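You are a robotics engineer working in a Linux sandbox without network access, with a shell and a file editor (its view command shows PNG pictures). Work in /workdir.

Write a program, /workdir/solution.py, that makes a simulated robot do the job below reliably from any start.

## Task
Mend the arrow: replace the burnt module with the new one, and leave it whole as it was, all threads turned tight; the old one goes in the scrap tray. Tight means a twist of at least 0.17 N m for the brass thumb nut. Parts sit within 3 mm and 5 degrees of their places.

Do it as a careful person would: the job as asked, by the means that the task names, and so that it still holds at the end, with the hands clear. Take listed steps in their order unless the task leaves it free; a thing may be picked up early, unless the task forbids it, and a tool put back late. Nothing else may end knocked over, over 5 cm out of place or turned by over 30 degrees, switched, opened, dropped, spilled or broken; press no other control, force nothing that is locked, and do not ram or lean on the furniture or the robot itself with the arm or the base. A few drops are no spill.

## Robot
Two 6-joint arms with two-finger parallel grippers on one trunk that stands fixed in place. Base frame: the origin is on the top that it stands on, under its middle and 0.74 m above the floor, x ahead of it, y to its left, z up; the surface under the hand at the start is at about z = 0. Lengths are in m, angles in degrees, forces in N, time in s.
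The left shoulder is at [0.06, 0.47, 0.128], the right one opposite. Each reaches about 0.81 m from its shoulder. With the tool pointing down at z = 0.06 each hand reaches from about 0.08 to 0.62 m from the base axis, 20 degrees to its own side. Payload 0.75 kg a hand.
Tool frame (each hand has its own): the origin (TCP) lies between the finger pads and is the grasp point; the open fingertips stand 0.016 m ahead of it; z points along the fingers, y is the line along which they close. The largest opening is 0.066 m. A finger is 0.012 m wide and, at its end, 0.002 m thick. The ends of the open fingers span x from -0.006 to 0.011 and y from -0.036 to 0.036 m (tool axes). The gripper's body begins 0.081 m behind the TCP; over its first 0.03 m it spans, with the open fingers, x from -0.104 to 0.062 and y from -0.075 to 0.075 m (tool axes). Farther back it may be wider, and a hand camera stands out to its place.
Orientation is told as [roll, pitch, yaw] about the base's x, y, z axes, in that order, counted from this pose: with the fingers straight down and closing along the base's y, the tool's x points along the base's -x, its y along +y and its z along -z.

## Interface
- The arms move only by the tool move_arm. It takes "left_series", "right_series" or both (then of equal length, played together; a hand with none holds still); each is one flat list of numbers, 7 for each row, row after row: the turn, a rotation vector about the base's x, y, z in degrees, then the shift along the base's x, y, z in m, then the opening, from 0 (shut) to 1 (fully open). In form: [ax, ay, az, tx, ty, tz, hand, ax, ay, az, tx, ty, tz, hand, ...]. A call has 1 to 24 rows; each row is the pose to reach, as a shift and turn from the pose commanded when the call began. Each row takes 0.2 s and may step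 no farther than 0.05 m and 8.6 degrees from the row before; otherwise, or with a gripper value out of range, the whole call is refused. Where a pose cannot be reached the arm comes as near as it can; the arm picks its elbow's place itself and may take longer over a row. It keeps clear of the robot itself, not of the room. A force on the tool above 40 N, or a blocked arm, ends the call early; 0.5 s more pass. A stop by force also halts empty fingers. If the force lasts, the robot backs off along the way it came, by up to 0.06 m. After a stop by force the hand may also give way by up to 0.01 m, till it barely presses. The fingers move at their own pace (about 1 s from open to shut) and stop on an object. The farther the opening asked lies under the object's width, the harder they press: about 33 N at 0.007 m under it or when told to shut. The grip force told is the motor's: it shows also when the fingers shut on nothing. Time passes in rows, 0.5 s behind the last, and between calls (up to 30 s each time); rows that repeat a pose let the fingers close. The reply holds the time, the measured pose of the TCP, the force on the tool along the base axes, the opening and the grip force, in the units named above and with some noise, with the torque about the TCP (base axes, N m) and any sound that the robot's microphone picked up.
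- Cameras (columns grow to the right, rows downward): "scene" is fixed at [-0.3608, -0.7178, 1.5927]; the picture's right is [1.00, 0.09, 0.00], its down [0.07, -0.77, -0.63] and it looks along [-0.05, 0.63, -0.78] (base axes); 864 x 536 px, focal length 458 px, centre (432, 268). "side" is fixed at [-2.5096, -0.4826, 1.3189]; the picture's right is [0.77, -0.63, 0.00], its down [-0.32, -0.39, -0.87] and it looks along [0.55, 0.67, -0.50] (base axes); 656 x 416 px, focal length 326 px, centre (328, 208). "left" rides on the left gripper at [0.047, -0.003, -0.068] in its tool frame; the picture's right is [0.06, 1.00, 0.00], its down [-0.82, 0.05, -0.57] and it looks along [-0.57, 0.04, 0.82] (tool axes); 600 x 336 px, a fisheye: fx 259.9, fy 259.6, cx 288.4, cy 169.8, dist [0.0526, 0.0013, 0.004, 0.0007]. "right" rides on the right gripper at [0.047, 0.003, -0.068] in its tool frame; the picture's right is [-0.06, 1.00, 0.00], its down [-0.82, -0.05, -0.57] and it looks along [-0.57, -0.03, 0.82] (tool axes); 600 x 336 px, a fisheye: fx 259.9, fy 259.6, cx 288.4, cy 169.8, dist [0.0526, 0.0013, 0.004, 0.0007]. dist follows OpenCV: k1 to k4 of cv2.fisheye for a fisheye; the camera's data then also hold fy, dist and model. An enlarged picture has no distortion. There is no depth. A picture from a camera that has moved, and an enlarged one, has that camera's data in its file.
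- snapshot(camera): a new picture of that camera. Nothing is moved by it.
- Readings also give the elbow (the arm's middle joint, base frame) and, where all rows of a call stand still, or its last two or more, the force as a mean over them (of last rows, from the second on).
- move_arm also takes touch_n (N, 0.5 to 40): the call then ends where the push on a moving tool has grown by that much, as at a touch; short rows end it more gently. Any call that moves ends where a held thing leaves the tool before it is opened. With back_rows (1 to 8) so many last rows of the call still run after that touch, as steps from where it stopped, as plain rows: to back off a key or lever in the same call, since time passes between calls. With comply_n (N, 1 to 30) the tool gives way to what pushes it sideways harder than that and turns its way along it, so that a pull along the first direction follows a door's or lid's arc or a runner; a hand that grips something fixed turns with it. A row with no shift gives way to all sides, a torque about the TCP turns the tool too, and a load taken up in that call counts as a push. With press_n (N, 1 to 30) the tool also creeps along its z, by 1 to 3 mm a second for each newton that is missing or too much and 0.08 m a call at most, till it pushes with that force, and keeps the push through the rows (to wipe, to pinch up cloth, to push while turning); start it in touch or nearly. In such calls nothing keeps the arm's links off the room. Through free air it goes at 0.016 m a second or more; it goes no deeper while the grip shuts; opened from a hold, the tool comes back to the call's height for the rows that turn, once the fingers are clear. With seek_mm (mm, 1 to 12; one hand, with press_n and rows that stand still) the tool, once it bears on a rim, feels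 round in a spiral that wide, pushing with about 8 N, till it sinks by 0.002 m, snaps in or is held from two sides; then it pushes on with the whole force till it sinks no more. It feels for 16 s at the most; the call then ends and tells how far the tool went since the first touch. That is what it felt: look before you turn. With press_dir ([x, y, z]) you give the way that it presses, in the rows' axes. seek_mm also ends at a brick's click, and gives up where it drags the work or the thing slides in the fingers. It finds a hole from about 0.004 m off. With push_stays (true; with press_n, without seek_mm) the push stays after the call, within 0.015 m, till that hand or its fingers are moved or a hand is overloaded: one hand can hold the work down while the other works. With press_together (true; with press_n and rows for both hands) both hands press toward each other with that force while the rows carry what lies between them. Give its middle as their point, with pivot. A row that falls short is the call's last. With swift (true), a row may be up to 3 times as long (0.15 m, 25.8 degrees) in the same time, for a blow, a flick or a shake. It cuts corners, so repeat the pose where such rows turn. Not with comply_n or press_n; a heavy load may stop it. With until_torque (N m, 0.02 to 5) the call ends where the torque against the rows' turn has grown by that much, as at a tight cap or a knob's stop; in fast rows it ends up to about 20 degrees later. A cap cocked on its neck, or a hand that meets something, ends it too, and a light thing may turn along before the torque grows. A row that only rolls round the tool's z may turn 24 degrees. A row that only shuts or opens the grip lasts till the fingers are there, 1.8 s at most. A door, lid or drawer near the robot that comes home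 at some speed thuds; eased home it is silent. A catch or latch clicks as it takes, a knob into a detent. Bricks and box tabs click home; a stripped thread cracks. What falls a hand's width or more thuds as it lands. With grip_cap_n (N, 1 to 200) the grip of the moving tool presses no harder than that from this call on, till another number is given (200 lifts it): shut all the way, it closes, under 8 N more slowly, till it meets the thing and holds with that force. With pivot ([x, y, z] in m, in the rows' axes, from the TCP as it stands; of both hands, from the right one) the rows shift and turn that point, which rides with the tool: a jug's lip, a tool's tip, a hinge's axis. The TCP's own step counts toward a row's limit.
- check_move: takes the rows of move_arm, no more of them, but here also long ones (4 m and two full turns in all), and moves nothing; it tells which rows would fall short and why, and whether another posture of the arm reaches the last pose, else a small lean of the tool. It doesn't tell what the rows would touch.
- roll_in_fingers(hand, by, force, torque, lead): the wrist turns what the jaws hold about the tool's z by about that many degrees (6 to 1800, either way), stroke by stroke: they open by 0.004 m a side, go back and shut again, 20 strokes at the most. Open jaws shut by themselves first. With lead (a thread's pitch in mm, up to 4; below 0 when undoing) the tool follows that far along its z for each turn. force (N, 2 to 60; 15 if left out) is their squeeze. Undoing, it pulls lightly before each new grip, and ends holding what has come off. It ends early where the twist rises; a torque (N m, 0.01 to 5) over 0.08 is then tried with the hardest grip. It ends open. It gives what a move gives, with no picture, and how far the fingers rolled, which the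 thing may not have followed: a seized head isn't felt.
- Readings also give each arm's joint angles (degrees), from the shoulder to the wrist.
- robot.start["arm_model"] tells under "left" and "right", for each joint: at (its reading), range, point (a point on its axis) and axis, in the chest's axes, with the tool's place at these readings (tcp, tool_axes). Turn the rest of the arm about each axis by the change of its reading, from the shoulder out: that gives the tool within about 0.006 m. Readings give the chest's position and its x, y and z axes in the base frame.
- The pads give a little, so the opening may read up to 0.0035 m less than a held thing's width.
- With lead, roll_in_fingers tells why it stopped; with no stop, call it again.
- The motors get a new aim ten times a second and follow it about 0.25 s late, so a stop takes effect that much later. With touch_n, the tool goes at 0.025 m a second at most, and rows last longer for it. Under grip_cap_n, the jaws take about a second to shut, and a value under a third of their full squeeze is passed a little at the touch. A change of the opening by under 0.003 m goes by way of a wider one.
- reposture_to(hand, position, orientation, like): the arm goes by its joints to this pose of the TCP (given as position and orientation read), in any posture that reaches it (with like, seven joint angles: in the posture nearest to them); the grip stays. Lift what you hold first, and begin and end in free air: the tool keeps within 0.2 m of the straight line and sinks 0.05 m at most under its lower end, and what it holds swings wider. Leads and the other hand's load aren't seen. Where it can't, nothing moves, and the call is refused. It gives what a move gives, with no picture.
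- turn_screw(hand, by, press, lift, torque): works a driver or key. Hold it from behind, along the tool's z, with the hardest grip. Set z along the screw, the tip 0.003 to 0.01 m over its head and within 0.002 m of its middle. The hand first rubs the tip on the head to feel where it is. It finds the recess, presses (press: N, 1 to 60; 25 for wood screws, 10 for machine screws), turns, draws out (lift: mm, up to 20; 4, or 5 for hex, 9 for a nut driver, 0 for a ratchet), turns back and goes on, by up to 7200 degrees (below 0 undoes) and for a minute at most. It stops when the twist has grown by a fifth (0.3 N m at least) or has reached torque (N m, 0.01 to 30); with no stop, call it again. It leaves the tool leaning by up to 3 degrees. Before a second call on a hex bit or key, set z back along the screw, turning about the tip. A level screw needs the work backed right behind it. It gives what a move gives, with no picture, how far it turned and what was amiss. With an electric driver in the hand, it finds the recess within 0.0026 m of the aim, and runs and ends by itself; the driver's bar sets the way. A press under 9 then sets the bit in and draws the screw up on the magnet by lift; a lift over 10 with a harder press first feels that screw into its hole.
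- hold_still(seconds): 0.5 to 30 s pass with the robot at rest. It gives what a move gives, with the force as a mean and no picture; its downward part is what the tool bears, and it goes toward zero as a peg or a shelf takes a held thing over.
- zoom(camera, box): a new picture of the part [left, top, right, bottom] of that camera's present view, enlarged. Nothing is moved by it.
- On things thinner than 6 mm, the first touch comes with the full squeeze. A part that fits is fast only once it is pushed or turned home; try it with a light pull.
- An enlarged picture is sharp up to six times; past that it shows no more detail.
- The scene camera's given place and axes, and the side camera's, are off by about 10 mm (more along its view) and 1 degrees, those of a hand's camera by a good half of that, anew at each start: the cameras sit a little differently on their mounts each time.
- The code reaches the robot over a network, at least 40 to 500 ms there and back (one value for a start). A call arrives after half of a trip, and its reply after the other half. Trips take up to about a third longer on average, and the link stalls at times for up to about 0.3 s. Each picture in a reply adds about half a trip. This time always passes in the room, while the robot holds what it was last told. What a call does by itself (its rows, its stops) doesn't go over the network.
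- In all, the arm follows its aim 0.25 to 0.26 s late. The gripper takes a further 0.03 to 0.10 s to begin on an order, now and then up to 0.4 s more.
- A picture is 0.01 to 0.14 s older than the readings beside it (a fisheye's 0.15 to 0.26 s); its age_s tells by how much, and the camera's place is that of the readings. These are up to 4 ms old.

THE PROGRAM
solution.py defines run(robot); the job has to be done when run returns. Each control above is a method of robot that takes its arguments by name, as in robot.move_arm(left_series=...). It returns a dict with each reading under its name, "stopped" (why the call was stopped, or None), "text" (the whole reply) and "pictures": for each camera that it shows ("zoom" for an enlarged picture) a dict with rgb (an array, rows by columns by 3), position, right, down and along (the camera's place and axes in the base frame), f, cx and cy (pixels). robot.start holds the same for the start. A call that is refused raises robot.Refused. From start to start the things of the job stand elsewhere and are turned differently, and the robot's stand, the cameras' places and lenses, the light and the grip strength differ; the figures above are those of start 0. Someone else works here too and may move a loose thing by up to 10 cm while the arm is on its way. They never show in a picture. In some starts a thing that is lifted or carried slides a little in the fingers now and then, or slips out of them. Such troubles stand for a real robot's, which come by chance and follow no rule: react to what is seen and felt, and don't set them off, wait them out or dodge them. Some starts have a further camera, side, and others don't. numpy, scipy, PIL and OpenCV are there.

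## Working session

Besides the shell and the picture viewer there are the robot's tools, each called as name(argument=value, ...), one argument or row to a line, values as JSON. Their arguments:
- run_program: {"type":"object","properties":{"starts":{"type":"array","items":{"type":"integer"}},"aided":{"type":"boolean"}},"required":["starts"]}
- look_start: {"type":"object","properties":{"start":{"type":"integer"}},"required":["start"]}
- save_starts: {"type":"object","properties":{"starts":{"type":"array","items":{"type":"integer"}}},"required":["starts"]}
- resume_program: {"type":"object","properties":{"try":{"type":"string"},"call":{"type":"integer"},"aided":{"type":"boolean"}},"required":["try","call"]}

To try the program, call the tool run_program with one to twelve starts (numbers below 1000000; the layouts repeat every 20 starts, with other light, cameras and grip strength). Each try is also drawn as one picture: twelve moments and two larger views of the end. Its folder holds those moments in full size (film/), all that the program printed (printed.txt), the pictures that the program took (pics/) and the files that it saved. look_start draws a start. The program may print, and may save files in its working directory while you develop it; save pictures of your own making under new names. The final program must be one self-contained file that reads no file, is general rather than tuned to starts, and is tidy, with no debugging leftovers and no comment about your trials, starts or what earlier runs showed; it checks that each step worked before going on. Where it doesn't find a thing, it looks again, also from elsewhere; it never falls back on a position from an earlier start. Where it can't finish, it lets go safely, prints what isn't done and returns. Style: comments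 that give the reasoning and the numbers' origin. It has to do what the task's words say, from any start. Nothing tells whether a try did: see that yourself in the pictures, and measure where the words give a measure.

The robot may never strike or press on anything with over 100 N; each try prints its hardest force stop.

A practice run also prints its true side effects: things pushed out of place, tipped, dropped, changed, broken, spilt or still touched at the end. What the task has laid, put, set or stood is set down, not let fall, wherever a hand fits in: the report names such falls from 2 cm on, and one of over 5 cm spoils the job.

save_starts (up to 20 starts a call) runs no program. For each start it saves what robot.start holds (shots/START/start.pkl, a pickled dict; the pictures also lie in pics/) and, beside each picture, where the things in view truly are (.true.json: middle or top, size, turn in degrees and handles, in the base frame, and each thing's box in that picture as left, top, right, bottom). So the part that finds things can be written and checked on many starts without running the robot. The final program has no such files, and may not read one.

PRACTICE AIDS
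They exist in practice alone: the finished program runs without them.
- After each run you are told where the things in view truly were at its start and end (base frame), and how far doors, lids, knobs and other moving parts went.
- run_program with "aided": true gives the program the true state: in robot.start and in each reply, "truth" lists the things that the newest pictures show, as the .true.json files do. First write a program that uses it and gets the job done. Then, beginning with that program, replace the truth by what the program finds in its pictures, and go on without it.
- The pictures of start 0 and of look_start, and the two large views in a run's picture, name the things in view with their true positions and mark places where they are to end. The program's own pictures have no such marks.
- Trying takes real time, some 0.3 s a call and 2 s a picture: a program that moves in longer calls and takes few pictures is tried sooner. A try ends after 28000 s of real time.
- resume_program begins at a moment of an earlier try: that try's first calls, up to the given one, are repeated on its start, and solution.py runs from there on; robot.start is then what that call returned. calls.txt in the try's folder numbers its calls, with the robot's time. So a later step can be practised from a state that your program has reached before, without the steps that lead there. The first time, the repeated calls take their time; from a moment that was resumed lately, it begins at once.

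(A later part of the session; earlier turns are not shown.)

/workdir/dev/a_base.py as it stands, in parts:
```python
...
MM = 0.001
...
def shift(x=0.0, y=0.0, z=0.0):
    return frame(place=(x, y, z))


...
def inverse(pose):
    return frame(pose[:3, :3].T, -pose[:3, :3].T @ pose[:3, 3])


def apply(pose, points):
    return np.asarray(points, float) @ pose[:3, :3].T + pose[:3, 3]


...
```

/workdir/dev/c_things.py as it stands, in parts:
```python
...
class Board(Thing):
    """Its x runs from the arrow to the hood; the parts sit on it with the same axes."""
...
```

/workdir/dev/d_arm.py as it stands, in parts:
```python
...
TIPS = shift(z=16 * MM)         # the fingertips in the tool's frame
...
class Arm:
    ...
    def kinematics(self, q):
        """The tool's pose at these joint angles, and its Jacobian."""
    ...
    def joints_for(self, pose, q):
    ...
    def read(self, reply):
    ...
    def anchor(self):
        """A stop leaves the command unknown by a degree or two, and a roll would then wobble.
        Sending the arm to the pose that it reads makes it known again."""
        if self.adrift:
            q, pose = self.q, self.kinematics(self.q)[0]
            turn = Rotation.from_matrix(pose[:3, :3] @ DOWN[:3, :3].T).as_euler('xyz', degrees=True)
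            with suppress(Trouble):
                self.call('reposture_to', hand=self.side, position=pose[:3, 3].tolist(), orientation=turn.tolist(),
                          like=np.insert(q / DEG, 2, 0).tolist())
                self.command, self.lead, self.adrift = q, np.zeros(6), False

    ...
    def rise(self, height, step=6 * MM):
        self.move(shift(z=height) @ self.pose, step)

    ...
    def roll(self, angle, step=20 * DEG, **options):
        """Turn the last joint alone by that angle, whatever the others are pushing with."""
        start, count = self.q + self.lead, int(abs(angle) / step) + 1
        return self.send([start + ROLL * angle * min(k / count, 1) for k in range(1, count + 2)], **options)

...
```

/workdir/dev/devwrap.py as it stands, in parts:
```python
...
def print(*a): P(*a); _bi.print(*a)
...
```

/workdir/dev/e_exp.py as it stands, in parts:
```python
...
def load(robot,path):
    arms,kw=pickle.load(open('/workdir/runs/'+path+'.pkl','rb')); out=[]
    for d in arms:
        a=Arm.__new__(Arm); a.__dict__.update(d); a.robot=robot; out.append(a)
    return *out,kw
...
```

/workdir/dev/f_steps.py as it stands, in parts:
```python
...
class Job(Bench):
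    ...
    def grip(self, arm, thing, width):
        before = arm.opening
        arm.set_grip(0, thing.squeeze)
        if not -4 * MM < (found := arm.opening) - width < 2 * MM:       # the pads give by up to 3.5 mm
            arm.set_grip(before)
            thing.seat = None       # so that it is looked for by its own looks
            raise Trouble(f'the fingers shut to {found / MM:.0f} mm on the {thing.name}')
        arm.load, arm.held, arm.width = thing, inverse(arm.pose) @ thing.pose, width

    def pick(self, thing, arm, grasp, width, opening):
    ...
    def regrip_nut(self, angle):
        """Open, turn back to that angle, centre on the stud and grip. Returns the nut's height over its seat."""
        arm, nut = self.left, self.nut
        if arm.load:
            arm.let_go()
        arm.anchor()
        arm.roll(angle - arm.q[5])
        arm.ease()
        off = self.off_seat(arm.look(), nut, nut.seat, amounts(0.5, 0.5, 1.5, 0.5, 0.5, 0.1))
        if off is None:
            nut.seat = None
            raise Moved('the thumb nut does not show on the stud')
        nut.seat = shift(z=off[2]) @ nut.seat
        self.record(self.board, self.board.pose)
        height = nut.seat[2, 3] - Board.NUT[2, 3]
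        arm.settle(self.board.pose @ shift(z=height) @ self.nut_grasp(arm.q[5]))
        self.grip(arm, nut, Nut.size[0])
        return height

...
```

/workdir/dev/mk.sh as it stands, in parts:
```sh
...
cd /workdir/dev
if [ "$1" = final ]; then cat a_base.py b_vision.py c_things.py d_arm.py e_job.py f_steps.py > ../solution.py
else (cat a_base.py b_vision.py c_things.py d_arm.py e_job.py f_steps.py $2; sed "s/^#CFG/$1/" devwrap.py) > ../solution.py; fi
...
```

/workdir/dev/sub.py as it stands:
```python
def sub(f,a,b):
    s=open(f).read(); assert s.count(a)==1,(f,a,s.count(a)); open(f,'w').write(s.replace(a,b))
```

```bash
cd /workdir/dev; cat b_vision.py
```

```text
# ---------------------------------------------------------------- pictures

LIGHT, YELLOW, BLUE, RED, SOOT = range(5)       # the channels in which edges are sought


def ramp(values, low, high):
    return np.clip((values - low) / (high - low), 0, 1).astype(np.float32)


class View:
    """One picture with its lens. `pose` (camera in the world) and `masked` (pixels covered
    by the fingers) are filled in by the arm that took it."""

    def __init__(self, data, white=None):
        self.focal = np.array([data['f'], data.get('fy', data['f'])])
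        self.middle = np.array([data['cx'], data['cy']]) - 0.5
        self.dist = data.get('dist')
        self.pose = frame(orthonormal([data['right'], data['down'], data['along']]), data['position'])
        rgb = data['rgb'].astype(np.float32)
        self.size = np.array(rgb.shape[1::-1])
        self.masked, self.doubt = np.zeros(rgb.shape[:2], bool), np.zeros(6)
        if white is None:
            # The pale bench fills most of the brighter part of a wide view, so it serves as the
            # white reference against exposure and colour cast.
            grey = rgb.mean(2)
            low, high = np.percentile(grey, [72, 92])
            white = np.maximum(np.median(rgb[(grey >= low) & (grey <= high)], axis=0), 20)
        self.white, self.rgb = white, rgb / np.float32(white)
        r, g, b = self.rgb.transpose(2, 0, 1)
        light = (r + g + b) / 3
        # Soot is darker than the bench, and neither bluish like the board nor red like the tray.
        soot = ramp(light, 0.75, 0.45) * ramp(cv2.GaussianBlur(b - r, (0, 0), 0.7) / (light + 0.05), 0.14, 0) * ramp(r - g, 0.2, 0.1)
        self.channels = np.stack([light, (r + g) / 2 - b, b - r, r - g, soot])

    def project(self, points):
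        """Pixels of points that are given in the camera's frame."""
        xy, z = points[..., :2], points[..., 2]
        if self.dist is None:
            scale = 1 / np.maximum(z, 1e-4)
        else:
            r = np.linalg.norm(xy, axis=-1) + 1e-12
            t = np.arctan2(r, z)
            scale = t * np.polyval([*self.dist[::-1], 1], t * t) / r
        return xy * scale[..., None] * self.focal + self.middle

    def pixels(self, points):
        return self.project(apply(inverse(self.pose), points))

    def shows(self, pixels):
        inside = ((pixels > 3) & (pixels < self.size - 4)).all(-1)
        if self.dist is not None:       # a fisheye's picture is black beyond about 67 degrees
            inside &= np.linalg.norm((pixels - self.middle) / self.focal, axis=-1) < 1.17
        i = np.clip(np.round(pixels), 0, self.size - 1).astype(int)
        return inside & ~self.masked[i[..., 1], i[..., 0]]

    def sample(self, channel, pixels):
        where = [np.broadcast_to(channel, pixels.shape[:-1]), pixels[..., 1], pixels[..., 0]]
        return map_coordinates(self.channels, where, order=1, mode='nearest')


# An edge model is a table with one row for each point on an edge: its place (3), the edge's
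# direction (3), a direction across it (3), and its look (3). The look is a channel, whether that
# rises (+1) or falls (-1) across the edge or may do either (0), and the least step that counts.

def edge(a, b, across, look, step=2 * MM):
    a, b = np.array(a, float), np.array(b, float)
    count = max(2, int(norm(b - a) / step) + 1)
    rest = np.r_[(b - a) / norm(b - a), across, look]
    return np.hstack([np.linspace(a, b, count), np.tile(rest, (count, 1))])


def circle(radius, count):
    t = np.arange(count) * 2 * np.pi / count
    return radius * np.c_[np.cos(t), np.sin(t), 0 * t]


def ring(centre, radius, look, count):
    out = circle(1, count)
    return np.hstack([np.array(centre) + radius * out, np.cross([0, 0, 1], out), out, np.tile(look, (count, 1))])


def bar_outline(eye, a, b, section, look, step=2 * MM):
    """The two outline edges, seen from `eye`, of a convex section that runs from a to b."""
    a, b, section = np.array(a, float), np.array(b, float), np.array(section, float)
    along = (b - a) / norm(b - a)
    rays = a + section - eye
    rays -= np.outer(rays @ along, along)
    ahead = rays.mean(0)
    bearing = np.arctan2(rays @ np.cross(along, ahead), rays @ ahead)
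    return np.vstack([edge(a + section[i], b + section[i], way * np.cross(along, rays[i]) / norm(rays[i]), look, step)
                      for i, way in ((bearing.argmax(), 1), (bearing.argmin(), -1))])


def outline(eye, corners, look, count=70):
    """The outline of a convex body with these corners, seen from `eye`."""
    rays = corners - eye
    ahead = np.clip(0, rays.min(0), rays.max(0)) + 1e-6 * rays.mean(0)
    right = np.cross(ahead, [0.6, 0.7, 0.1])
    plane = np.c_[rays @ right * norm(ahead), rays @ np.cross(ahead, right)] / (rays @ ahead)[:, None]
    hull = cv2.convexHull(np.float32(plane / abs(plane).max() * 1000), returnPoints=False)[:, 0]
    loop = rays[np.r_[hull, hull[0]]]
    far = np.linalg.norm(loop, axis=1)
    reached = np.r_[0, np.cumsum(np.linalg.norm(np.diff(loop / far[:, None], axis=0), axis=1))]
    i, part = np.divmod(np.interp((np.arange(count) + 0.5) / count * reached[-1], reached, np.arange(len(loop))), 1)
    i = i.astype(int)
    sides = loop[i + 1] - loop[i]
    along = sides / np.linalg.norm(sides, axis=1, keepdims=True)
    points = loop[i] + sides * part[:, None]
    return np.hstack([eye + points, along, np.cross(along, points) / far[i, None], np.tile(look, (count, 1))])


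def rounded(width, length, radius, z, count=5):
    """The corners of a level oblong with rounded corners."""
    quarter = np.linspace(0, np.pi / 2, count)
    arc = np.c_[width / 2 - radius * (1 - np.cos(quarter)), length / 2 - radius * (1 - np.sin(quarter)), z + 0 * quarter]
    return np.vstack([arc * [x, y, 1] for x in (1, -1) for y in (1, -1)])


def behind_box(eye, points, pose, size, margin=0.0):
    """Which points a box (standing on the origin of `pose`) hides from the eye; not those on its near faces."""
    back = inverse(pose @ shift(z=size[2] / 2))
    eye, half = apply(back, eye), np.array(size) / 2 + margin
    rays = apply(back, points) - eye
    rays[abs(rays) < 1e-9] = 1e-9
    a, b = (-half - eye) / rays, (half - eye) / rays
    enter, leave = np.minimum(a, b).max(1), np.maximum(a, b).min(1)
    return (enter < leave) & (leave > 0) & ((1 - enter) * np.linalg.norm(rays, axis=1) > 4 * MM)


def edge_normals(view, pose, rows):
    """Where the rows fall in the picture, with unit vectors along and across each edge."""
    points = apply(pose, rows[:, :3])
    pixels = view.project(points)
    along, across = (view.project(points + 1e-4 * rows[:, i:i + 3] @ pose[:3, :3].T) - pixels for i in (3, 6))
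    along /= np.linalg.norm(along, axis=1, keepdims=True) + 1e-12
    normal = along[:, ::-1] * [-1, 1]
    normal *= np.where((normal * across).sum(1) < 0, -1, 1)[:, None]
    return pixels, along, normal


def seek_edges(view, pose, rows, reach):
    """For each row, the likeliest step in the picture within about `reach` pixels of it."""
    pixels, along, normal = edge_normals(view, pose, rows)
    steps = np.arange(-int(1.5 * reach) - 3, int(1.5 * reach) + 4.0)
    spots = (pixels[:, None, None] + normal[:, None, None] * steps[:, None, None]
             + along[:, None, None] * np.array([-1.5, 0, 1.5])[:, None])
    profile = view.sample(rows[:, 9, None, None], spots).mean(2)
    slope = profile[:, 2:] - profile[:, :-2]
    sign = np.where(rows[:, 10:11] == 0, np.sign(slope[:, 1:-1]), rows[:, 10:11])
    left, top, right = slope[:, :-2] * sign, slope[:, 1:-1] * sign, slope[:, 2:] * sign
    strength = np.clip((left + right) / rows[:, 11:] - 0.5, 0, 1) * (top >= right) * (top > left)
    score = strength * np.sqrt(np.maximum(top, 0)) * np.exp(-0.5 * (steps[2:-2] / reach) ** 2)
    best = np.arange(len(rows)), score.argmax(1)
    left, top, right = left[best], top[best], right[best]
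    offset = steps[best[1] + 2] + np.clip(0.5 * (left - right) / np.minimum(left - 2 * top + right, -1e-9), -0.5, 0.5)
    return pixels + normal * offset[:, None], normal, strength[best]


class Fit:
    """A model's pose in the world, as found in pictures. `share` is the part of its visible
    edge points that lie on an edge, and `count` their number."""

    def __init__(self, pose, share, count, covariance):
        self.pose, self.share, self.count, self.covariance = pose, share, count, covariance


def visible_rows(view, model, pose, hidden_by):
    rows = model(apply(inverse(pose), view.pose[:3, 3]))
    points = apply(pose, rows[:, :3])
    keep = view.shows(view.pixels(points))
    for box in hidden_by:
        keep &= ~behind_box(view.pose[:3, 3], points, *box, margin=1.0 * MM)
    return rows[keep]


def search(view, model, guess, doubt, hidden_by, seed):
    """Draw poses round a guess, keep those whose edges have most contrast, and draw anew round
    them, ever more finely. This takes a fit past the wrong edges that lie near the right ones."""
    draw, mean, to_camera = np.random.default_rng(seed), np.zeros(6), inverse(view.pose)
    spread, weight = doubt, np.linalg.inv(doubt)
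    for _ in range(9):
        rows = visible_rows(view, model, guess @ nudge(mean), hidden_by)
        rows = rows[::len(rows) // 110 + 1]
        if len(rows) < 5:
            break
        x = mean + draw.standard_normal((700, 6)) @ np.linalg.cholesky(spread).T
        moved = np.einsum('kij,nj->kni', Rotation.from_rotvec(x[:, 3:]).as_matrix(), rows[:, :3]) + x[:, None, :3]
        pixels = view.project(apply(to_camera @ guess, moved))
        normal = edge_normals(view, to_camera @ guess @ nudge(mean), rows)[2]
        width = max(0.5 * np.median((pixels * normal).sum(2).std(0)), 0.006 * view.focal[0])
        blurred = np.array([cv2.blur(c, (2 * int(width * 0.7) + 1,) * 2) for c in view.channels])
        outer, inner = (np.clip(np.round(pixels + way * width * normal), 0, view.size - 1).astype(int) for way in (1, -1))
        channel = rows[:, 9].astype(int)
        step = blurred[channel, outer[..., 1], outer[..., 0]] - blurred[channel, inner[..., 1], inner[..., 0]]
        step = np.where(rows[:, 10] == 0, abs(step) / 2, step * rows[:, 10])
        score = (np.clip(step / rows[:, 11], -1, 2) * view.shows(pixels)).mean(1) - 0.004 * ((x @ weight) * x).sum(1)
        best = x[np.argsort(-score)[:35]]
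        mean, spread = best.mean(0), np.cov(best.T) + 0.15 * spread
        if width <= 0.006 * view.focal[0]:
            break
    return mean


def fit_edges(shots, guess, doubt, x, hidden_by):
    """Move a model from the pose `guess` nudged by x until its edges lie on those of the pictures."""
    prior = np.linalg.inv(doubt)
    for angle in (0.025, 0.015, 0.009, 0.006, 0.006):     # how far off edges are sought, in radians
        pose, found = guess @ nudge(x), []
        for view, model in shots:
            rows, to_camera = visible_rows(view, model, pose, hidden_by), inverse(view.pose)
            if len(rows):
                found.append((view, to_camera, rows, *seek_edges(view, to_camera @ pose, rows, angle * view.focal[0])))
        if not found:
            return Fit(guess, 0.0, 0, doubt)

        def misses(six):        # in radians, so that enlarged pictures count alike
            moved = guess @ nudge(six)
            return np.concatenate([((view.project(apply(to_camera @ moved, rows[:, :3])) - spot) * normal).sum(1)
                                   / view.focal[0] for view, to_camera, rows, spot, normal, _ in found])

        strength = np.concatenate([f[-1] for f in found])
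        miss = misses(x)
        slopes = np.stack([misses(x + 1e-6 * unit) - miss for unit in np.eye(6)], 1) / 1e-6
        for k in range(5):
            scale = max(0.002, angle / (1.5 + k))
            # Neighbouring points err together, so five of them count as one.
            weight = strength / (1 + (miss / scale) ** 2) ** 2 / scale ** 2 / 5
            information = slopes.T @ (slopes * weight[:, None]) + prior
            change = -np.linalg.solve(information, slopes.T @ (weight * miss) + prior @ x)
            x, miss = x + change, miss + slopes @ change
    good = (abs(miss) < 0.004) & (strength > 0.2)
    return Fit(guess @ nudge(x), good.mean(), int(good.sum()), np.linalg.inv(information))


def locate(shots, guess, axes, freedom, hidden_by=(), tries=3):
    """The best fit of a model near a guess.

    shots: pairs of a view and a model (a function of the eye's place in the model's frame), all
    taken from one place; freedom: how far the thing may be from the guess, along and about the
    axes of the pose `axes`; hidden_by: (pose, size) of boxes that may stand in the way."""
    view, model = shots[0]
    doubt = 1e-10 * np.eye(6)
    for pivot, amounts in ((axes, freedom), (view.pose, view.doubt)):
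        pivot = inverse(guess) @ pivot
        turn = pivot[:3, :3]
        lever = np.block([[turn, np.cross(pivot[:3, 3], turn.T).T], [np.zeros((3, 3)), turn]]) * amounts
        doubt += lever @ lever.T
    fits = [fit_edges(shots, guess, doubt, np.zeros(6), hidden_by)]
    for seed in range(tries):
        if seed and max(fit.share for fit in fits) > 0.9:
            break
        fits.append(fit_edges(shots, guess, doubt, search(view, model, guess, doubt, hidden_by, seed), hidden_by))
    return max(fits, key=lambda fit: fit.share * fit.count)


def grid(*axes):
    return np.stack(np.meshgrid(*axes, indexing='ij'), -1).reshape(-1, len(axes))


# The outline of one finger in the tool's frame, y counted outward from its pad. It was
# triangulated from pictures at several openings: the outer edge on the camera's side, the tip,
# and the pad's edge on the far side.
FINGER_BACK = np.array([(8.4, 1.55, 16), (14.29, 15.16, -14)]) * MM
FINGER_TIP = np.array([(8.4, -0.05, 16), (-1.4, -0.1, 16)]) * MM
FINGER_FAR = np.array([(-1.4, -0.14, 16), (-16.14, 4.02, -24)]) * MM
# A generous polygon round all that a finger covers in its hand's picture.
FINGER_COVER = np.array([(-2.5, -1, 16), (9.5, -1, 17), (9.5, 2, 17), (17, 17, -17), (25, 17, -30), (25, 120, -30),
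                         (0, 120, -90), (-40, 7, -90)]) * MM


def on_finger(points, way, opening):
    return (points + [0, opening / 2, 0]) * [1, way, 1]


def finger_model(opening):
    rows = []
    for way in (1, -1):
        for ends, part, out, step in ((FINGER_BACK, (0.05, 0.9), (1, 0, 0), 1.2), (FINGER_TIP, (0.2, 0.8), (0, -way, 0), 0.5),
                                      (FINGER_FAR, (0.05, 1.0), (0, -way, 0), 1.5)):
            a, b = on_finger(ends, way, opening)
            rows.append(edge(a + (b - a) * part[0], a + (b - a) * part[1], out, (LIGHT, 1, 0.1), step * MM))
    return lambda eye: np.vstack(rows)


def find_mount(pictures, told):
    """The camera's true pose in the tool's frame, from (view, opening) pairs that show the bare
    fingers. The told mount is off by some 5 mm and half a degree."""
    shots = []
    for view, opening in pictures:
        view.pose, view.doubt, view.masked = told, np.zeros(6), np.zeros_like(view.masked)
        shots.append((view, finger_model(opening)))
    fit = locate(shots, np.eye(4), told, amounts(7, 7, 7, 0.7, 0.7, 0.7), tries=5)
    return inverse(fit.pose) @ told, fit


def mask_fingers(view, mount, opening):
    mask = np.zeros(view.masked.shape, np.uint8)
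    for way in (1, -1):
        corners = on_finger(FINGER_COVER, way, opening)
        outline = np.vstack([np.linspace(a, b, 12) for a, b in zip(corners, np.roll(corners, -1, 0))])
        pixels = np.clip(view.project(apply(inverse(mount), outline)), -5000, 5000)
        cv2.fillPoly(mask, [pixels.round().astype(np.int32)], 1)
    view.masked = mask > 0
```

```bash
cd /workdir/runs; grep -h "travel left" 045_start40[79]/trace.txt | awk -F'sag' '{print $2}' | head -90 | paste - - - ; grep -n "STOP\|Trying" 045_start409/trace.txt 045_start407/trace.txt; cat ../dev/show.sh ../dev/sum.sh ../dev/sub.py
```

```text
 [-0.14 -0.56  1.    0.05 -1.57  0.24] 	 [-0.04  0.    0.86 -0.16 -1.32  0.36] 	 [-0.38 -0.57  0.28  0.19 -1.19 -0.33] 
 [-0.08 -0.58  0.15 -0.05 -1.22  0.01] 	 [-0.03 -0.69 -0.03  0.17 -1.02  0.1 ] 	 [ 0.21  0.3   0.7  -0.75 -2.05  0.83] 
 [ 0.09  0.06  0.42 -0.31 -1.58  0.7 ] 	 [ 0.65  0.06  0.51 -0.26 -1.3   0.89] 	 [ 0.11 -0.75  0.15 -0.16 -1.18  0.12] 
 [ 0.21 -0.75  0.24 -0.15 -1.05  0.22] 	 [-0.19 -0.29  0.9  -0.06 -1.34  0.02] 	 [-0.31 -0.14  0.92  0.03 -1.33 -0.06] 
 [-0.18 -0.15 -0.4   0.44 -1.08 -0.7 ] 	 [-0.01 -0.16  0.16 -0.02 -1.56  0.34] 	 [ 0.09 -0.71  0.13  0.02 -1.1   0.32] 
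 [-0.12 -0.65  0.15  0.02 -1.09  0.16] 	 [-0.01 -1.28 -0.55  0.1  -0.17 -0.12] 	 [ 0.04 -1.06 -0.52  0.1  -0.12  0.1 ] 
 [ 0.15 -0.71 -1.28 -0.05  0.27  0.23] 	 [ 0.   -1.22 -0.35 -0.05 -0.01  0.16] 	 [ 0.06 -1.16 -0.24  0.04 -0.14 -0.04] 
 [ 0.01 -1.17 -0.44 -0.04 -0.03  0.24] 	 [ 0.17 -0.56 -0.52 -0.19  0.01  0.01] 	 [ 0.2  -0.56 -0.67 -0.08  0.23  0.31] 
 [ 0.07 -1.12 -0.76  0.33  0.11  0.05] 	 [-0.05 -1.21 -0.29 -0.45  0.04 -0.1 ] 	 [-0.23 -0.13 -0.53  0.11  0.11 -0.25] 
 [ 0.12 -1.4   0.03 -0.03 -0.55  0.45] 	 [ 0.17 -1.27 -0.92 -0.05  0.4  -0.19] 	 [-0.3  -0.31 -0.6   0.15  0.14 -0.43] 
 [-0.02 -0.7  -0.46  0.05  0.09  0.11] 	 [-0.08 -0.98 -0.63 -0.05  0.13  0.13] 	 [ 0.15 -1.18 -0.97 -0.01  0.31  0.03] 
 [ 0.15 -0.86 -0.72 -0.01  0.24  0.03] 	 [ 0.01 -1.17 -1.32  0.09  0.59  0.05] 	 [ 0.18 -1.26 -0.35  0.01 -0.18 -0.12] 
 [ 0.2  -1.22 -0.37 -0.02 -0.28  0.2 ] 	 [-0.02 -0.21 -0.76 -0.09 -0.37  0.03] 	 [-0.08 -0.21  0.79  0.03 -1.51  0.04] 
 [-0.18 -0.16  1.19  0.03 -1.65  0.13] 	 [-0.27 -0.57  0.19  0.11 -1.23  0.23] 	 [-0.06 -0.89  0.62  0.03 -1.61  0.34] 
 [-0.26 -0.29  0.52  0.35 -1.46 -0.06] 	 [ 0.22 -0.45 -0.34 -0.06 -0.83  0.1 ] 	 [ 0.13  0.56  0.55  0.22 -2.19  0.16] 
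 [-0.35  0.09  0.55  0.58 -2.07 -0.34] 	 [ 0.3   0.09  0.39  0.03 -1.35  0.16] 	 [-0.2  -0.8   0.46  0.29 -1.69  0.11] 
 [ 0.03 -0.75  0.62 -0.03 -1.52  0.14] 	 [-0.14 -0.54  1.28  0.02 -1.87  0.06] 	 [-0.03  0.13  1.19  0.09 -1.98  0.14] 
 [-0.11 -0.53 -0.42  0.09 -0.99  0.42] 	 [-0.15  0.06  1.14 -0.1  -1.34  0.09] 	 [-0.18 -0.44 -0.5   0.11 -0.88  0.22] 
 [-0.11 -0.57  0.33  0.11 -1.5   0.1 ] 	 [ 0.02 -0.23 -0.   -0.02 -1.15  0.66] 	 [-0.22 -0.58 -0.25  0.09 -0.94  0.01] 
 [ 0.01 -0.29  0.24 -0.01 -1.28  0.32] 	 [-0.04 -0.21 -0.54 -0.03 -0.78  0.45] 	 [ 0.88  0.37  0.34 -0.16 -1.78  1.06] 
 [-0.11 -0.58 -0.2   0.44 -0.96 -0.23] 	 [ 0.02 -0.92  0.03 -0.32 -1.16  0.87] 	 [-0.14  0.07  0.99 -0.03 -1.3   0.43] 
 [-0.14 -0.41 -0.46 -0.07 -1.05  0.45] 	 [ 0.01 -0.84  0.43 -0.02 -1.44  0.45] 	 [-0.11 -0.58 -0.16 -0.   -1.15  0.24] 
 [-0.19 -0.13 -0.32  0.07 -1.07  0.17] 	 [ 0.13 -0.07  0.32  0.   -1.36  0.09] 	 [ 0.23 -0.03  0.2   0.03 -1.69  0.29] 
 [ 0.16 -0.05 -0.13  0.03 -1.07  0.42] 	 [ 0.14 -0.41  0.36 -0.11 -1.18  0.59] 	 [ 0.28 -0.39  0.4   0.08 -1.46  0.15] 
 [ 0.28 -0.13  0.39 -0.09 -1.61  0.5 ] 	 [-0.18 -0.64 -0.05  0.11 -1.23  0.17] 	 [ 0.06 -0.36 -0.32  0.11 -1.1   0.14] 
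 [-0.17 -0.12 -0.07  0.11 -1.2   0.14] 	 [ 0.04 -0.75  0.39 -0.05 -1.64  0.46] 	 [ 0.14 -1.05 -1.17 -0.03  0.32 -0.11] 
 [ 0.12 -0.94 -1.07 -0.12  0.28  0.08] 	 [ 0.12 -1.   -0.71  0.05  0.3  -0.18] 	 [ 0.04 -1.08 -0.87  0.08  0.36  0.04] 
 [ 0.3   0.17 -0.97 -0.06  0.19  0.31] 		
045_start409/trace.txt:282:[318] Trying again: the new module stands on the socket's rim.
045_start409/trace.txt:321:[342] Trying again: the hood was moved.
045_start409/trace.txt:463:[505]   STOP stopped in row 10 (left hand): the torque grew by the amount asked; the commanded pose is now the measured one
045_start409/trace.txt:468:[510] Trying again: the thumb nut does not show on the stud.
045_start407/trace.txt:140:[174]   STOP stopped in row 8 (left hand): the held thing left the tool; the commanded pose is now the measured one
045_start407/trace.txt:141:[174] Trying again: the thumb nut slipped out of the fingers.
045_start407/trace.txt:348:[354]   STOP stopped in row 1 (left hand): the held thing left the tool; the commanded pose is now the measured one
045_start407/trace.txt:349:[354] Trying again: the thumb nut slipped out of the fingers.
045_start407/trace.txt:439:[453]   STOP stopped in row 10 (left hand): the torque grew by the amount asked; the commanded pose is now the measured one
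#!/bin/bash
# show.sh run from to [exclude pattern]
awk -v a=$2 -v b=$3 '{n=substr($1,2,length($1)-2)+0} n>=a&&n<=b' /workdir/runs/$1/trace.txt | grep -av "${4:-fit#\|travel}\|RECOVER\|CHECKP" | cut -c1-${W:-170}
#!/bin/bash
# short summary of runs
for d in /workdir/runs/$1*; do echo "== $(basename $d) $(stat -c %y $d/trace.txt | cut -c12-19) $(grep -c 'fit#' $d/trace.txt) fits"; grep -a "Trying\|STOP\|Stopped\|Error\|TWIST\|mended\|HEARD [^ps]\|held False\|over_seat None\|CHECKPOINT" $d/trace.txt | sed 's/\(CHECKPOINT [0-9]\).*/\1/; s/the readings are from after the stop//' | cut -c1-170 | awk '/CHECKPOINT/{printf "%s%s ",$1,$3; next}{print ""; printf "   %s",$0; print ""}' | grep -v '^$'; done
def sub(f,a,b):
    s=open(f).read(); assert s.count(a)==1,(f,a,s.count(a)); open(f,'w').write(s.replace(a,b))
```

```bash
cd /workdir/dev; W=220 ./show.sh 045_start409 495 520 "zzz"; echo; W=220 ./show.sh 045_start407 445 470 "zzz"; cat > t75.py <<'E'
import pickle,sys,numpy as np
L=pickle.load(open(f'/workdir/runs/{sys.argv[1]}/log.pkl','rb'))
for i in range(int(sys.argv[2]),int(sys.argv[3])):
    n,k,r=L[i]
    if 'left_position' in r: print(i,n,r['left_position'],r['left_orientation'],r['left_opening'],r['left_wrist_force'], (np.array(k['left_series']).reshape(-1,7)[-1].round(4).tolist() if 'left_series' in k else k))
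E
python3 t75.py 045_start409 502 512; python3 t75.py 045_start407 450 462
```

```text
[499]   fit#176 sign 0.92/216 (186.6,86.6,0.2,y-84.3,t0.3) d=[-0.29 -0.15  0.18  0.31 -0.11  0.14] s=0.2 
[499]   fit#177 thumb nut 0.89/73 (169.1,9.6,41.0,y-84.3,t0.2) d=[ 0.03  0.31 -0.56 -0.11  0.08  0.  ] s=0.4 
[499]   off_seat thumb nut [-0.3   0.06 -0.57 -0.09 -0.1   0.  ] 
[503]   settle [ 0.17  0.1  -0.79  0.08 -0.27  0.23] 
[504] GRIP thumb nut left 0.0239 (168.7,10.1,61.5,y66.3,t0.8) 
[504]   nut height 1.25 board (186.6,86.6,0.2,y-84.3,t0.3) 
[505]   STOP stopped in row 10 (left hand): the torque grew by the amount asked; the commanded pose is now the measured one
[505]   roll -197 -> (168.0,11.6,61.1,y-111.0,t1.1) J6 -32.6 lead 0.00 F [ 0.  -1.3  1.3] T [ 0.12  0.11 -0.26] op 0.0237 
[510]   fit#179 sign 0.91/169 (206.8,92.2,0.1,y-76.7,t0.3) d=[20.22  5.62  0.06  0.34  0.    7.59] s=0.2 
[510]   fit#180 thumb nut 0.89/17 (199.5,13.4,40.3,y-76.7,t0.3) d=[-0.29  0.18 -0.54 -0.04 -0.06 -0.  ] s=0.7 
[510]   off_seat thumb nut None 
[510] Trying again: the thumb nut does not show on the stud.
[513] travel left (199.7,13.2,110.0,y65.5,t0.0) miss [ 0.24  1.18 -1.52 -0.01  0.18  0.1 ] q [ 72.  25.  77.   2.  77. 140.] sag [ 0.14 -1.05 -1.17 -0.03  0.32 -0.11] 
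[514]   fit#181 thumb nut 0.82/67 (199.4,13.8,39.4,y-75.0,t0.0) d=[-0.33  0.62 -0.24  0.02  0.01  1.7 ] s=0.8 
[514] FOUND thumb nut (199.4,13.8,39.4,y-75.0,t0.0) back 0.450 
[515] travel left (199.4,13.8,110.0,y65.6,t0.0) miss [-0.33 -0.44  1.39 -0.18  0.03 -0.19] q [ 72.  25.  77.   2.  77. 140.] sag [ 0.12 -0.94 -1.07 -0.12  0.28  0.08] 
[516]   fit#182 sign 0.95/308 (206.4,91.8,0.5,y-76.5,t0.3) d=[-0.33 -0.39  0.46  0.3   0.14  0.22] s=0.2 
[516] FOUND thumb nut (199.8,12.8,40.1,y-76.5,t0.3) back 0.450 
[516] stroke [-145.  145.] 
[518] travel left (199.9,12.6,90.1,y140.7,t0.4) miss [ 1.37 -1.45  1.32 -0.27 -0.25  0.26] q [  72.   27.   78.    1.   75. -145.] sag [ 0.12 -1.   -0.71  0.05  0.3  -0.18] 
[519]   fit#183 sign 0.96/190 (206.6,91.5,0.7,y-76.7,t0.2) d=[ 0.15 -0.27  0.66  0.15  0.1  -0.28] s=0.3 
[520]   settle [-1.37 -0.83  1.    0.09  0.04 -0.59] 

[449]   fit#162 sign 0.85/224 (203.8,107.9,-0.1,y-89.8,t0.1) d=[-1.32  1.03 -0.11  0.09  0.04 -0.96] s=0.2 
[449]   fit#163 thumb nut 0.80/64 (179.0,32.8,41.1,y-89.8,t0.1) d=[ 0.02  0.06 -0.95 -0.08  0.03  0.  ] s=0.5 
[449]   off_seat thumb nut [-0.06  0.02 -0.95 -0.03 -0.08  0.  ] 
[451]   settle [-0.54  0.41  1.24  0.34  0.48 -0.  ] 
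[452] GRIP thumb nut left 0.0241 (178.8,33.7,62.1,y71.3,t0.6) 
[452]   nut height 1.33 board (203.8,107.9,-0.1,y-89.8,t0.1) 
[453]   STOP stopped in row 10 (left hand): the torque grew by the amount asked; the commanded pose is now the measured one
[453]   roll -226 -> (177.4,34.2,61.7,y-92.3,t0.8) J6 -18.5 lead 0.00 F [ 0.4 -1.2  1.2] T [ 0.04  0.08 -0.37] op 0.0235 
[458]   fit#164 sign 0.82/204 (203.5,108.4,0.0,y-89.9,t0.1) d=[-0.25  0.48  0.02  0.12 -0.03 -0.02] s=0.2 
[458]   fit#165 thumb nut 0.84/67 (178.5,33.5,40.5,y-89.9,t0.0) d=[-0.2   0.3  -0.7  -0.13  0.03 -0.  ] s=0.4 
[458]   off_seat thumb nut [-0.3  -0.2  -0.7  -0.03 -0.13 -0.  ] 
[465]   settle [-0.06  0.27  0.15 -0.06  0.45 -0.09] 
[466] GRIP thumb nut left 0.0241 (178.8,33.0,61.9,y70.8,t0.5) 
[466]   nut height 0.63 board (203.5,108.4,0.0,y-89.9,t0.1) 
[467]   press left 5 -> (178.7,32.9,61.8,y70.9,t0.5) F [ 0.8 -2.4 11.4] other [-0.4  0.5  0.3] 
[468]   roll -10 -> (178.7,33.0,61.5,y61.7,t0.8) J6 134.8 lead -0.63 F [ 0.2 -2.8 10.6] T [0.12 0.15 0.08] op 0.0235 
[469]   roll -10 -> (178.8,33.1,61.1,y52.3,t0.7) J6 125.4 lead -1.27 F [-1.  -2.   9.7] T [0.15 0.   0.47] op 0.0235 
[469] TWIST 0.36 <8s>
502 move_arm [0.169, 0.0092, 0.0613] [0.7, 0.5, 69.0] 0.0444 [0.5, -0.2, -0.3] [0.2262, -0.0839, 0.0618, 0.0003, 0.0008, -0.0, 0.6758]
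503 move_arm [0.1683, 0.0093, 0.061] [0.9, 0.5, 68.9] 0.0444 [0.5, -1.0, 0.3] [-0.0312, 0.3016, -0.6422, -0.0011, -0.0001, 0.0, 0.6758]
504 move_arm [0.1677, 0.0101, 0.0613] [1.1, 0.3, 68.8] 0.0239 [-2.0, 4.9, -0.6] [0.0, 0.0, 0.0, 0.0, 0.0, 0.0, 0.0]
505 move_arm [0.167, 0.0116, 0.0609] [-1.4, 0.0, -108.5] 0.0237 [0.0, -1.3, 1.3] [2.604, 3.5036, 162.9694, -0.0001, -0.0, 0.0, 0.0]
506 move_arm [0.1672, 0.0101, 0.061] [-1.2, -0.3, -108.0] 0.0444 [0.9, -1.4, 1.1] [0.0, 0.0, 0.0, 0.0, 0.0, 0.0, 0.6758]
507 reposture_to [0.1669, 0.0116, 0.0571] [-1.6, 0.3, -108.0] 0.0444 [0.4, -2.3, 1.8] {'hand': 'left', 'position': [0.16720012479808977, 0.010100059352297575, 0.06100024485192676], 'orientation': [-1.1999799109656886, -0.29999463367866014, -107.9999957250049], 'like': [76.38269588108864, 27.799262407329294, 0.0, 82.66861511172824, 1.2298937630221791, 69.95040129266218, -32.1086595762684]}
508 move_arm [0.1562, 0.0092, 0.0549] [1.9, 0.0, 67.8] 0.0442 [-3.2, 1.4, 1.9] [3.7691, -0.3969, 177.0908, 0.0001, 0.0001, -0.0, 0.6758]
509 move_arm [0.1563, 0.0088, 0.0539] [1.9, 0.0, 67.9] 0.0444 [-0.1, -2.3, 1.1] [-0.4869, 0.2476, -0.906, -0.0083, -0.0033, -0.0001, 0.6758]
511 move_arm [0.1557, 0.0124, 0.0745] [2.6, -1.2, 67.9] 0.0444 [-0.6, -2.5, -4.6] [-0.3854, -0.0466, -0.0267, -0.0001, -0.0, 0.033, 0.6758]
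450 move_arm [0.1812, 0.0269, 0.0629] [-1.9, -0.7, 68.6] 0.0445 [2.1, -4.7, -1.8] [0.2991, 0.0945, -0.1656, -0.0003, 0.001, -0.0, 0.6758]
451 move_arm [0.1807, 0.0286, 0.0626] [-1.6, -1.1, 68.6] 0.0445 [0.8, -1.6, 1.7] [1.5921, 0.2237, 0.3557, -0.0004, 0.0043, -0.0103, 0.6758]
452 move_arm [0.1808, 0.0291, 0.0614] [-1.7, -1.1, 68.5] 0.0241 [1.2, -1.6, 3.3] [0.0, 0.0, 0.0, 0.0, 0.0, 0.0, 0.0]
453 move_arm [0.1794, 0.0295, 0.061] [2.0, 0.8, -95.1] 0.0235 [0.4, -1.2, 1.2] [-5.006, 0.3632, 133.4281, -0.0001, -0.0001, -0.0, 0.0]
454 move_arm [0.1788, 0.0305, 0.0612] [1.8, 1.1, -94.9] 0.0445 [-0.8, 3.5, -0.7] [0.0, 0.0, 0.0, 0.0, 0.0, 0.0, 0.6758]
455 reposture_to [0.1787, 0.0312, 0.0576] [1.7, 1.4, -94.9] 0.0445 [0.5, 0.9, 2.6] {'hand': 'left', 'position': [0.1787999999984519, 0.03050000002013109, 0.061200000001534305], 'orientation': [1.7999999998691292, 1.0999999996874865, -94.90000000014564], 'like': [75.76871289073019, 24.75369841654311, 0.0, 87.75957688290944, -2.242813644943633, 68.00383338549852, -18.34238834798177]}
456 move_arm [0.1764, 0.0309, 0.0567] [-0.9, -1.9, 67.9] 0.0445 [-1.5, -1.2, 3.4] [-5.3871, -2.8095, 163.2244, 0.0001, 0.0002, 0.0, 0.6758]
457 move_arm [0.1764, 0.0309, 0.0565] [-0.9, -1.9, 68.0] 0.0445 [1.5, -6.1, 4.2] [-0.0066, 0.2073, -0.1643, -0.0007, -0.0, -0.0, 0.6758]
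459 move_arm [0.1778, 0.0304, 0.0565] [-1.5, -1.8, 67.9] 0.0442 [1.4, -9.1, 1.0] [-1.5683, -0.944, 0.0264, 0.0046, -0.0015, 0.0068, 0.6758]
460 move_arm [0.1817, 0.0291, 0.058] [-2.4, -0.9, 68.2] 0.0445 [2.3, -11.2, -2.5] [-0.9934, -0.37, -0.1055, 0.0029, -0.0016, 0.0044, 0.6758]
461 move_arm [0.1819, 0.0299, 0.06] [-2.0, -1.3, 67.8] 0.0445 [-0.6, -1.9, -1.7] [-0.5337, 0.2254, -0.15, -0.0006, -0.0027, 0.0047, 0.6758]
```

```bash
cd /workdir/dev; python3 - <<'E'
exec(open('sub.py').read())
sub('d_arm.py','''        Sending the arm to the pose that it reads makes it known again."""
        if self.adrift:
            q, pose = self.q, self.kinematics(self.q)[0]
            turn''','''        Sending the arm to a pose makes it known again. It sags by up to 8 mm, so the pose is that much higher."""
        pose = shift(z=8 * MM) @ self.kinematics(self.q)[0]
        if self.adrift and (q := self.joints_for(pose, self.q)) is not None:
            turn''')
sub('f_steps.py','''        arm.anchor()
        arm.roll(angle - arm.q[5])
''','''        arm.anchor()
        if (clear := (arm.pose @ TIPS)[2, 3] - (self.board.pose @ Board.NUT)[2, 3]) < 3.5 * MM:
            arm.rise(6 * MM - clear, 2 * MM)        # fingertips that brush the hood would drag the sign along
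        arm.roll(angle - arm.q[5])
''')
sub('f_steps.py','''        arm.load, arm.held, arm.width = thing, inverse(arm.pose) @ thing.pose, width
''','''        aside = apply(inverse(arm.pose), thing.middle)[1]       # shutting has brought it midway between the pads
        arm.load, arm.held, arm.width = thing, shift(y=-aside) @ inverse(arm.pose) @ thing.pose, width
''')
E
grep -n "hood has not\|hood does not" ../runs/045*/trace.txt; for r in 401 404 408; do echo == $r; awk '/===== fit_hood/,/CHECKPOINT 5/' ../runs/045_start$r/trace.txt | grep -a "over_seat\|set_down\|press\|Trying\|off_seat\|GRIP" | cut -c1-190; done
```

```text
../runs/045_start401/trace.txt:329:[338] Trying again: the hood has not gone all the way down.
../runs/045_start401/trace.txt:355:[352] Trying again: the hood has not gone all the way down.
../runs/045_start404/trace.txt:291:[322] Trying again: the hood has not gone all the way down.
../runs/045_start408/trace.txt:292:[312] Trying again: the hood has not gone all the way down.
== 401
[320] GRIP hood left 0.047 (340.4,39.6,30.4,y-172.7,t0.1) 
[325]   over_seat [-0.41  1.38 52.53  0.95 -1.03 -0.05] 
[328]   over_seat [-0.96 -0.35 46.22 -0.23 -0.26 -0.14] 
[329]   over_seat [-0.64 -0.14 46.63 -0.09 -0.28 -0.22] 
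[335]   over_seat [0.04 0.27 9.22 0.1  0.62 0.17] 
[336]   set_down 9.2 -> (191.1,74.7,40.6,y142.9,t0.9) F [ 0.6  3.5 13.8] load (192.1,74.2,14.3,y-127.2,t0.8) 
[337]   press left 6 -> (191.2,74.6,40.6,y143.0,t1.2) F [-1.8  6.9 11.5] other [-0.8 -0.2  0. ] 
[338]   over_seat [-0.6   1.57  2.24  1.06  0.85 -0.16] 
[338] Trying again: the hood has not gone all the way down.
[342]   over_seat [-1.52  0.26 46.38 -0.21  0.04  0.2 ] 
[343]   over_seat [-1.42  0.46 46.57 -0.14 -0.02  0.24] 
[349]   over_seat [ 0.09 -0.23 10.51 -0.06 -0.1   0.08] 
[350]   set_down 10.5 -> (191.2,74.0,42.9,y142.9,t1.5) F [-0.1  6.3 13.8] load (191.8,73.3,16.7,y-127.4,t0.3) 
[351]   press left 6 -> (191.3,74.1,40.5,y142.8,t1.5) F [0.3 1.6 8.5] other [ 0.  -0.3  0. ] 
[352]   over_seat [-0.33  1.54  2.14  1.01 -0.01 -0.42] 
[352] Trying again: the hood has not gone all the way down.
[358]   set_down 4.2 -> (160.0,-40.0,29.2,y142.6,t2.3) F [ 1.  -4.9 12.2] load (160.3,-40.4,3.0,y-127.8,t0.1) 
[374] GRIP hood left 0.047 (160.5,-38.4,28.2,y-38.0,t0.3) 
[378]   over_seat [ 0.37  1.5  51.56  0.03 -0.75  0.31] 
[380]   over_seat [-0.37  0.47 47.77  0.15 -0.79  0.09] 
[381]   over_seat [ 0.26  0.03 47.56  0.02 -0.67  0.03] 
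[386]   over_seat [-1.01 -0.04  9.29 -0.08  0.66 -0.03] 
[391]   over_seat [-0.48  0.36 10.93 -0.17  0.62  0.08] 
[392]   set_down 10.9 -> (190.9,73.8,48.8,y-37.5,t0.9) F [ 0.   2.4 11.9] load (192.2,73.1,16.7,y-127.4,t0.6) 
[393]   press left 6 -> (190.4,74.5,47.2,y-37.5,t1.1) F [-0.3  0.9 10.6] other [-0.3 -0.1  0. ] 
[394]   over_seat [ 0.53  1.23  1.03  1.91  0.38 -0.08] 
[398]   off_seat hood [ 0.4  -0.34 -0.33  0.3   0.19 -0.02] 
== 404
[300] GRIP hood left 0.0472 (60.5,182.9,26.1,y2.8,t0.2) 
[305]   over_seat [-2.77  2.74 41.55  0.08  0.04  0.14] 
[308]   over_seat [ 0.02 -0.12 46.32 -0.11 -0.01  0.24] 
[309]   over_seat [ 0.17 -0.09 46.5  -0.08 -0.04  0.23] 
[319]   over_seat [ 0.54 -0.31 10.89  0.04  0.4  -0.32] 
[320]   set_down 10.9 -> (191.7,82.0,41.9,y2.1,t0.4) F [-0.9  4.4 13.6] load (191.6,81.9,15.9,y-88.3,t0.3) 
[321]   press left 6 -> (191.8,82.0,41.8,y2.1,t0.4) F [-0.3  1.9 10.1] other [-1.1  0.   0.8] 
[322]   over_seat [ 1.98  1.1   3.16  0.27 -0.67 -0.5 ] 
[322] Trying again: the hood has not gone all the way down.
[326]   over_seat [ 0.35 -0.2  46.66 -0.1  -0.73  0.08] 
[327]   over_seat [ 0.59 -0.15 46.77 -0.1  -0.82  0.06] 
[330]   over_seat [ 0.08 -0.44 11.17  0.29  0.46 -0.26] 
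[331]   set_down 11.2 -> (190.7,83.2,38.5,y2.4,t1.4) F [ 2.  -2.2 11.1] load (190.6,83.6,12.8,y-88.0,t0.7) 
[332]   press left 6 -> (190.6,83.2,38.5,y2.5,t1.3) F [ 0.3 -2.9 11.5] other [-0.2  0.5 -0.4] 
[333]   over_seat [ 0.46 -0.05 -0.33  0.28  0.31 -0.03] 
[337]   off_seat hood [ 0.43 -0.22 -0.27  0.14 -0.09 -0.06] 
== 408
[291] GRIP hood left 0.047 (278.5,200.7,28.6,y54.0,t0.5) 
[296]   over_seat [ 2.02 -1.31 42.64  0.07 -0.26  0.34] 
[299]   over_seat [ 0.76  0.02 46.95  0.5   0.32 -0.23] 
[300]   over_seat [ 0.51  0.02 47.22  0.53  0.23 -0.19] 
[307]   over_seat [-0.67  0.62  9.37  0.1   0.13  0.04] 
[309]   over_seat [-0.3  -0.1   9.94 -0.05  0.03  0.05] 
[310]   set_down 9.9 -> (275.4,20.7,43.3,y53.6,t0.7) F [-1.6 -0.6  9.4] load (275.6,20.6,15.8,y-36.4,t0.7) 
[311]   press left 6 -> (275.5,20.7,43.2,y53.6,t0.7) F [-2.8  3.1  9.7] other [ 1.1  0.4 -0.1] 
[312]   over_seat [ 1.82 -1.03  3.13  0.61 -0.47 -0.24] 
[312] Trying again: the hood has not gone all the way down.
[316]   over_seat [-0.19 -0.9  48.22  0.1  -0.21  0.13] 
[317]   over_seat [ 0.1  -0.76 48.27  0.09 -0.21  0.14] 
[324]   over_seat [ 0.03 -0.61  9.69 -0.56  0.23  0.04] 
[325]   set_down 9.7 -> (275.5,22.3,40.5,y54.0,t2.0) F [-0.5 -1.1  8.5] load (275.2,22.1,13.2,y-36.2,t0.7) 
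[326]   press left 6 -> (275.4,22.2,39.7,y54.0,t2.1) F [ 1.3 -0.3  7.7] other [-0.1 -0.6  0. ] 
[327]   over_seat [ 0.4  -0.16 -0.39  0.3   0.03  0.04] 
[331]   off_seat hood [ 0.45 -0.24 -0.48  0.45 -0.02  0.  ] 
```

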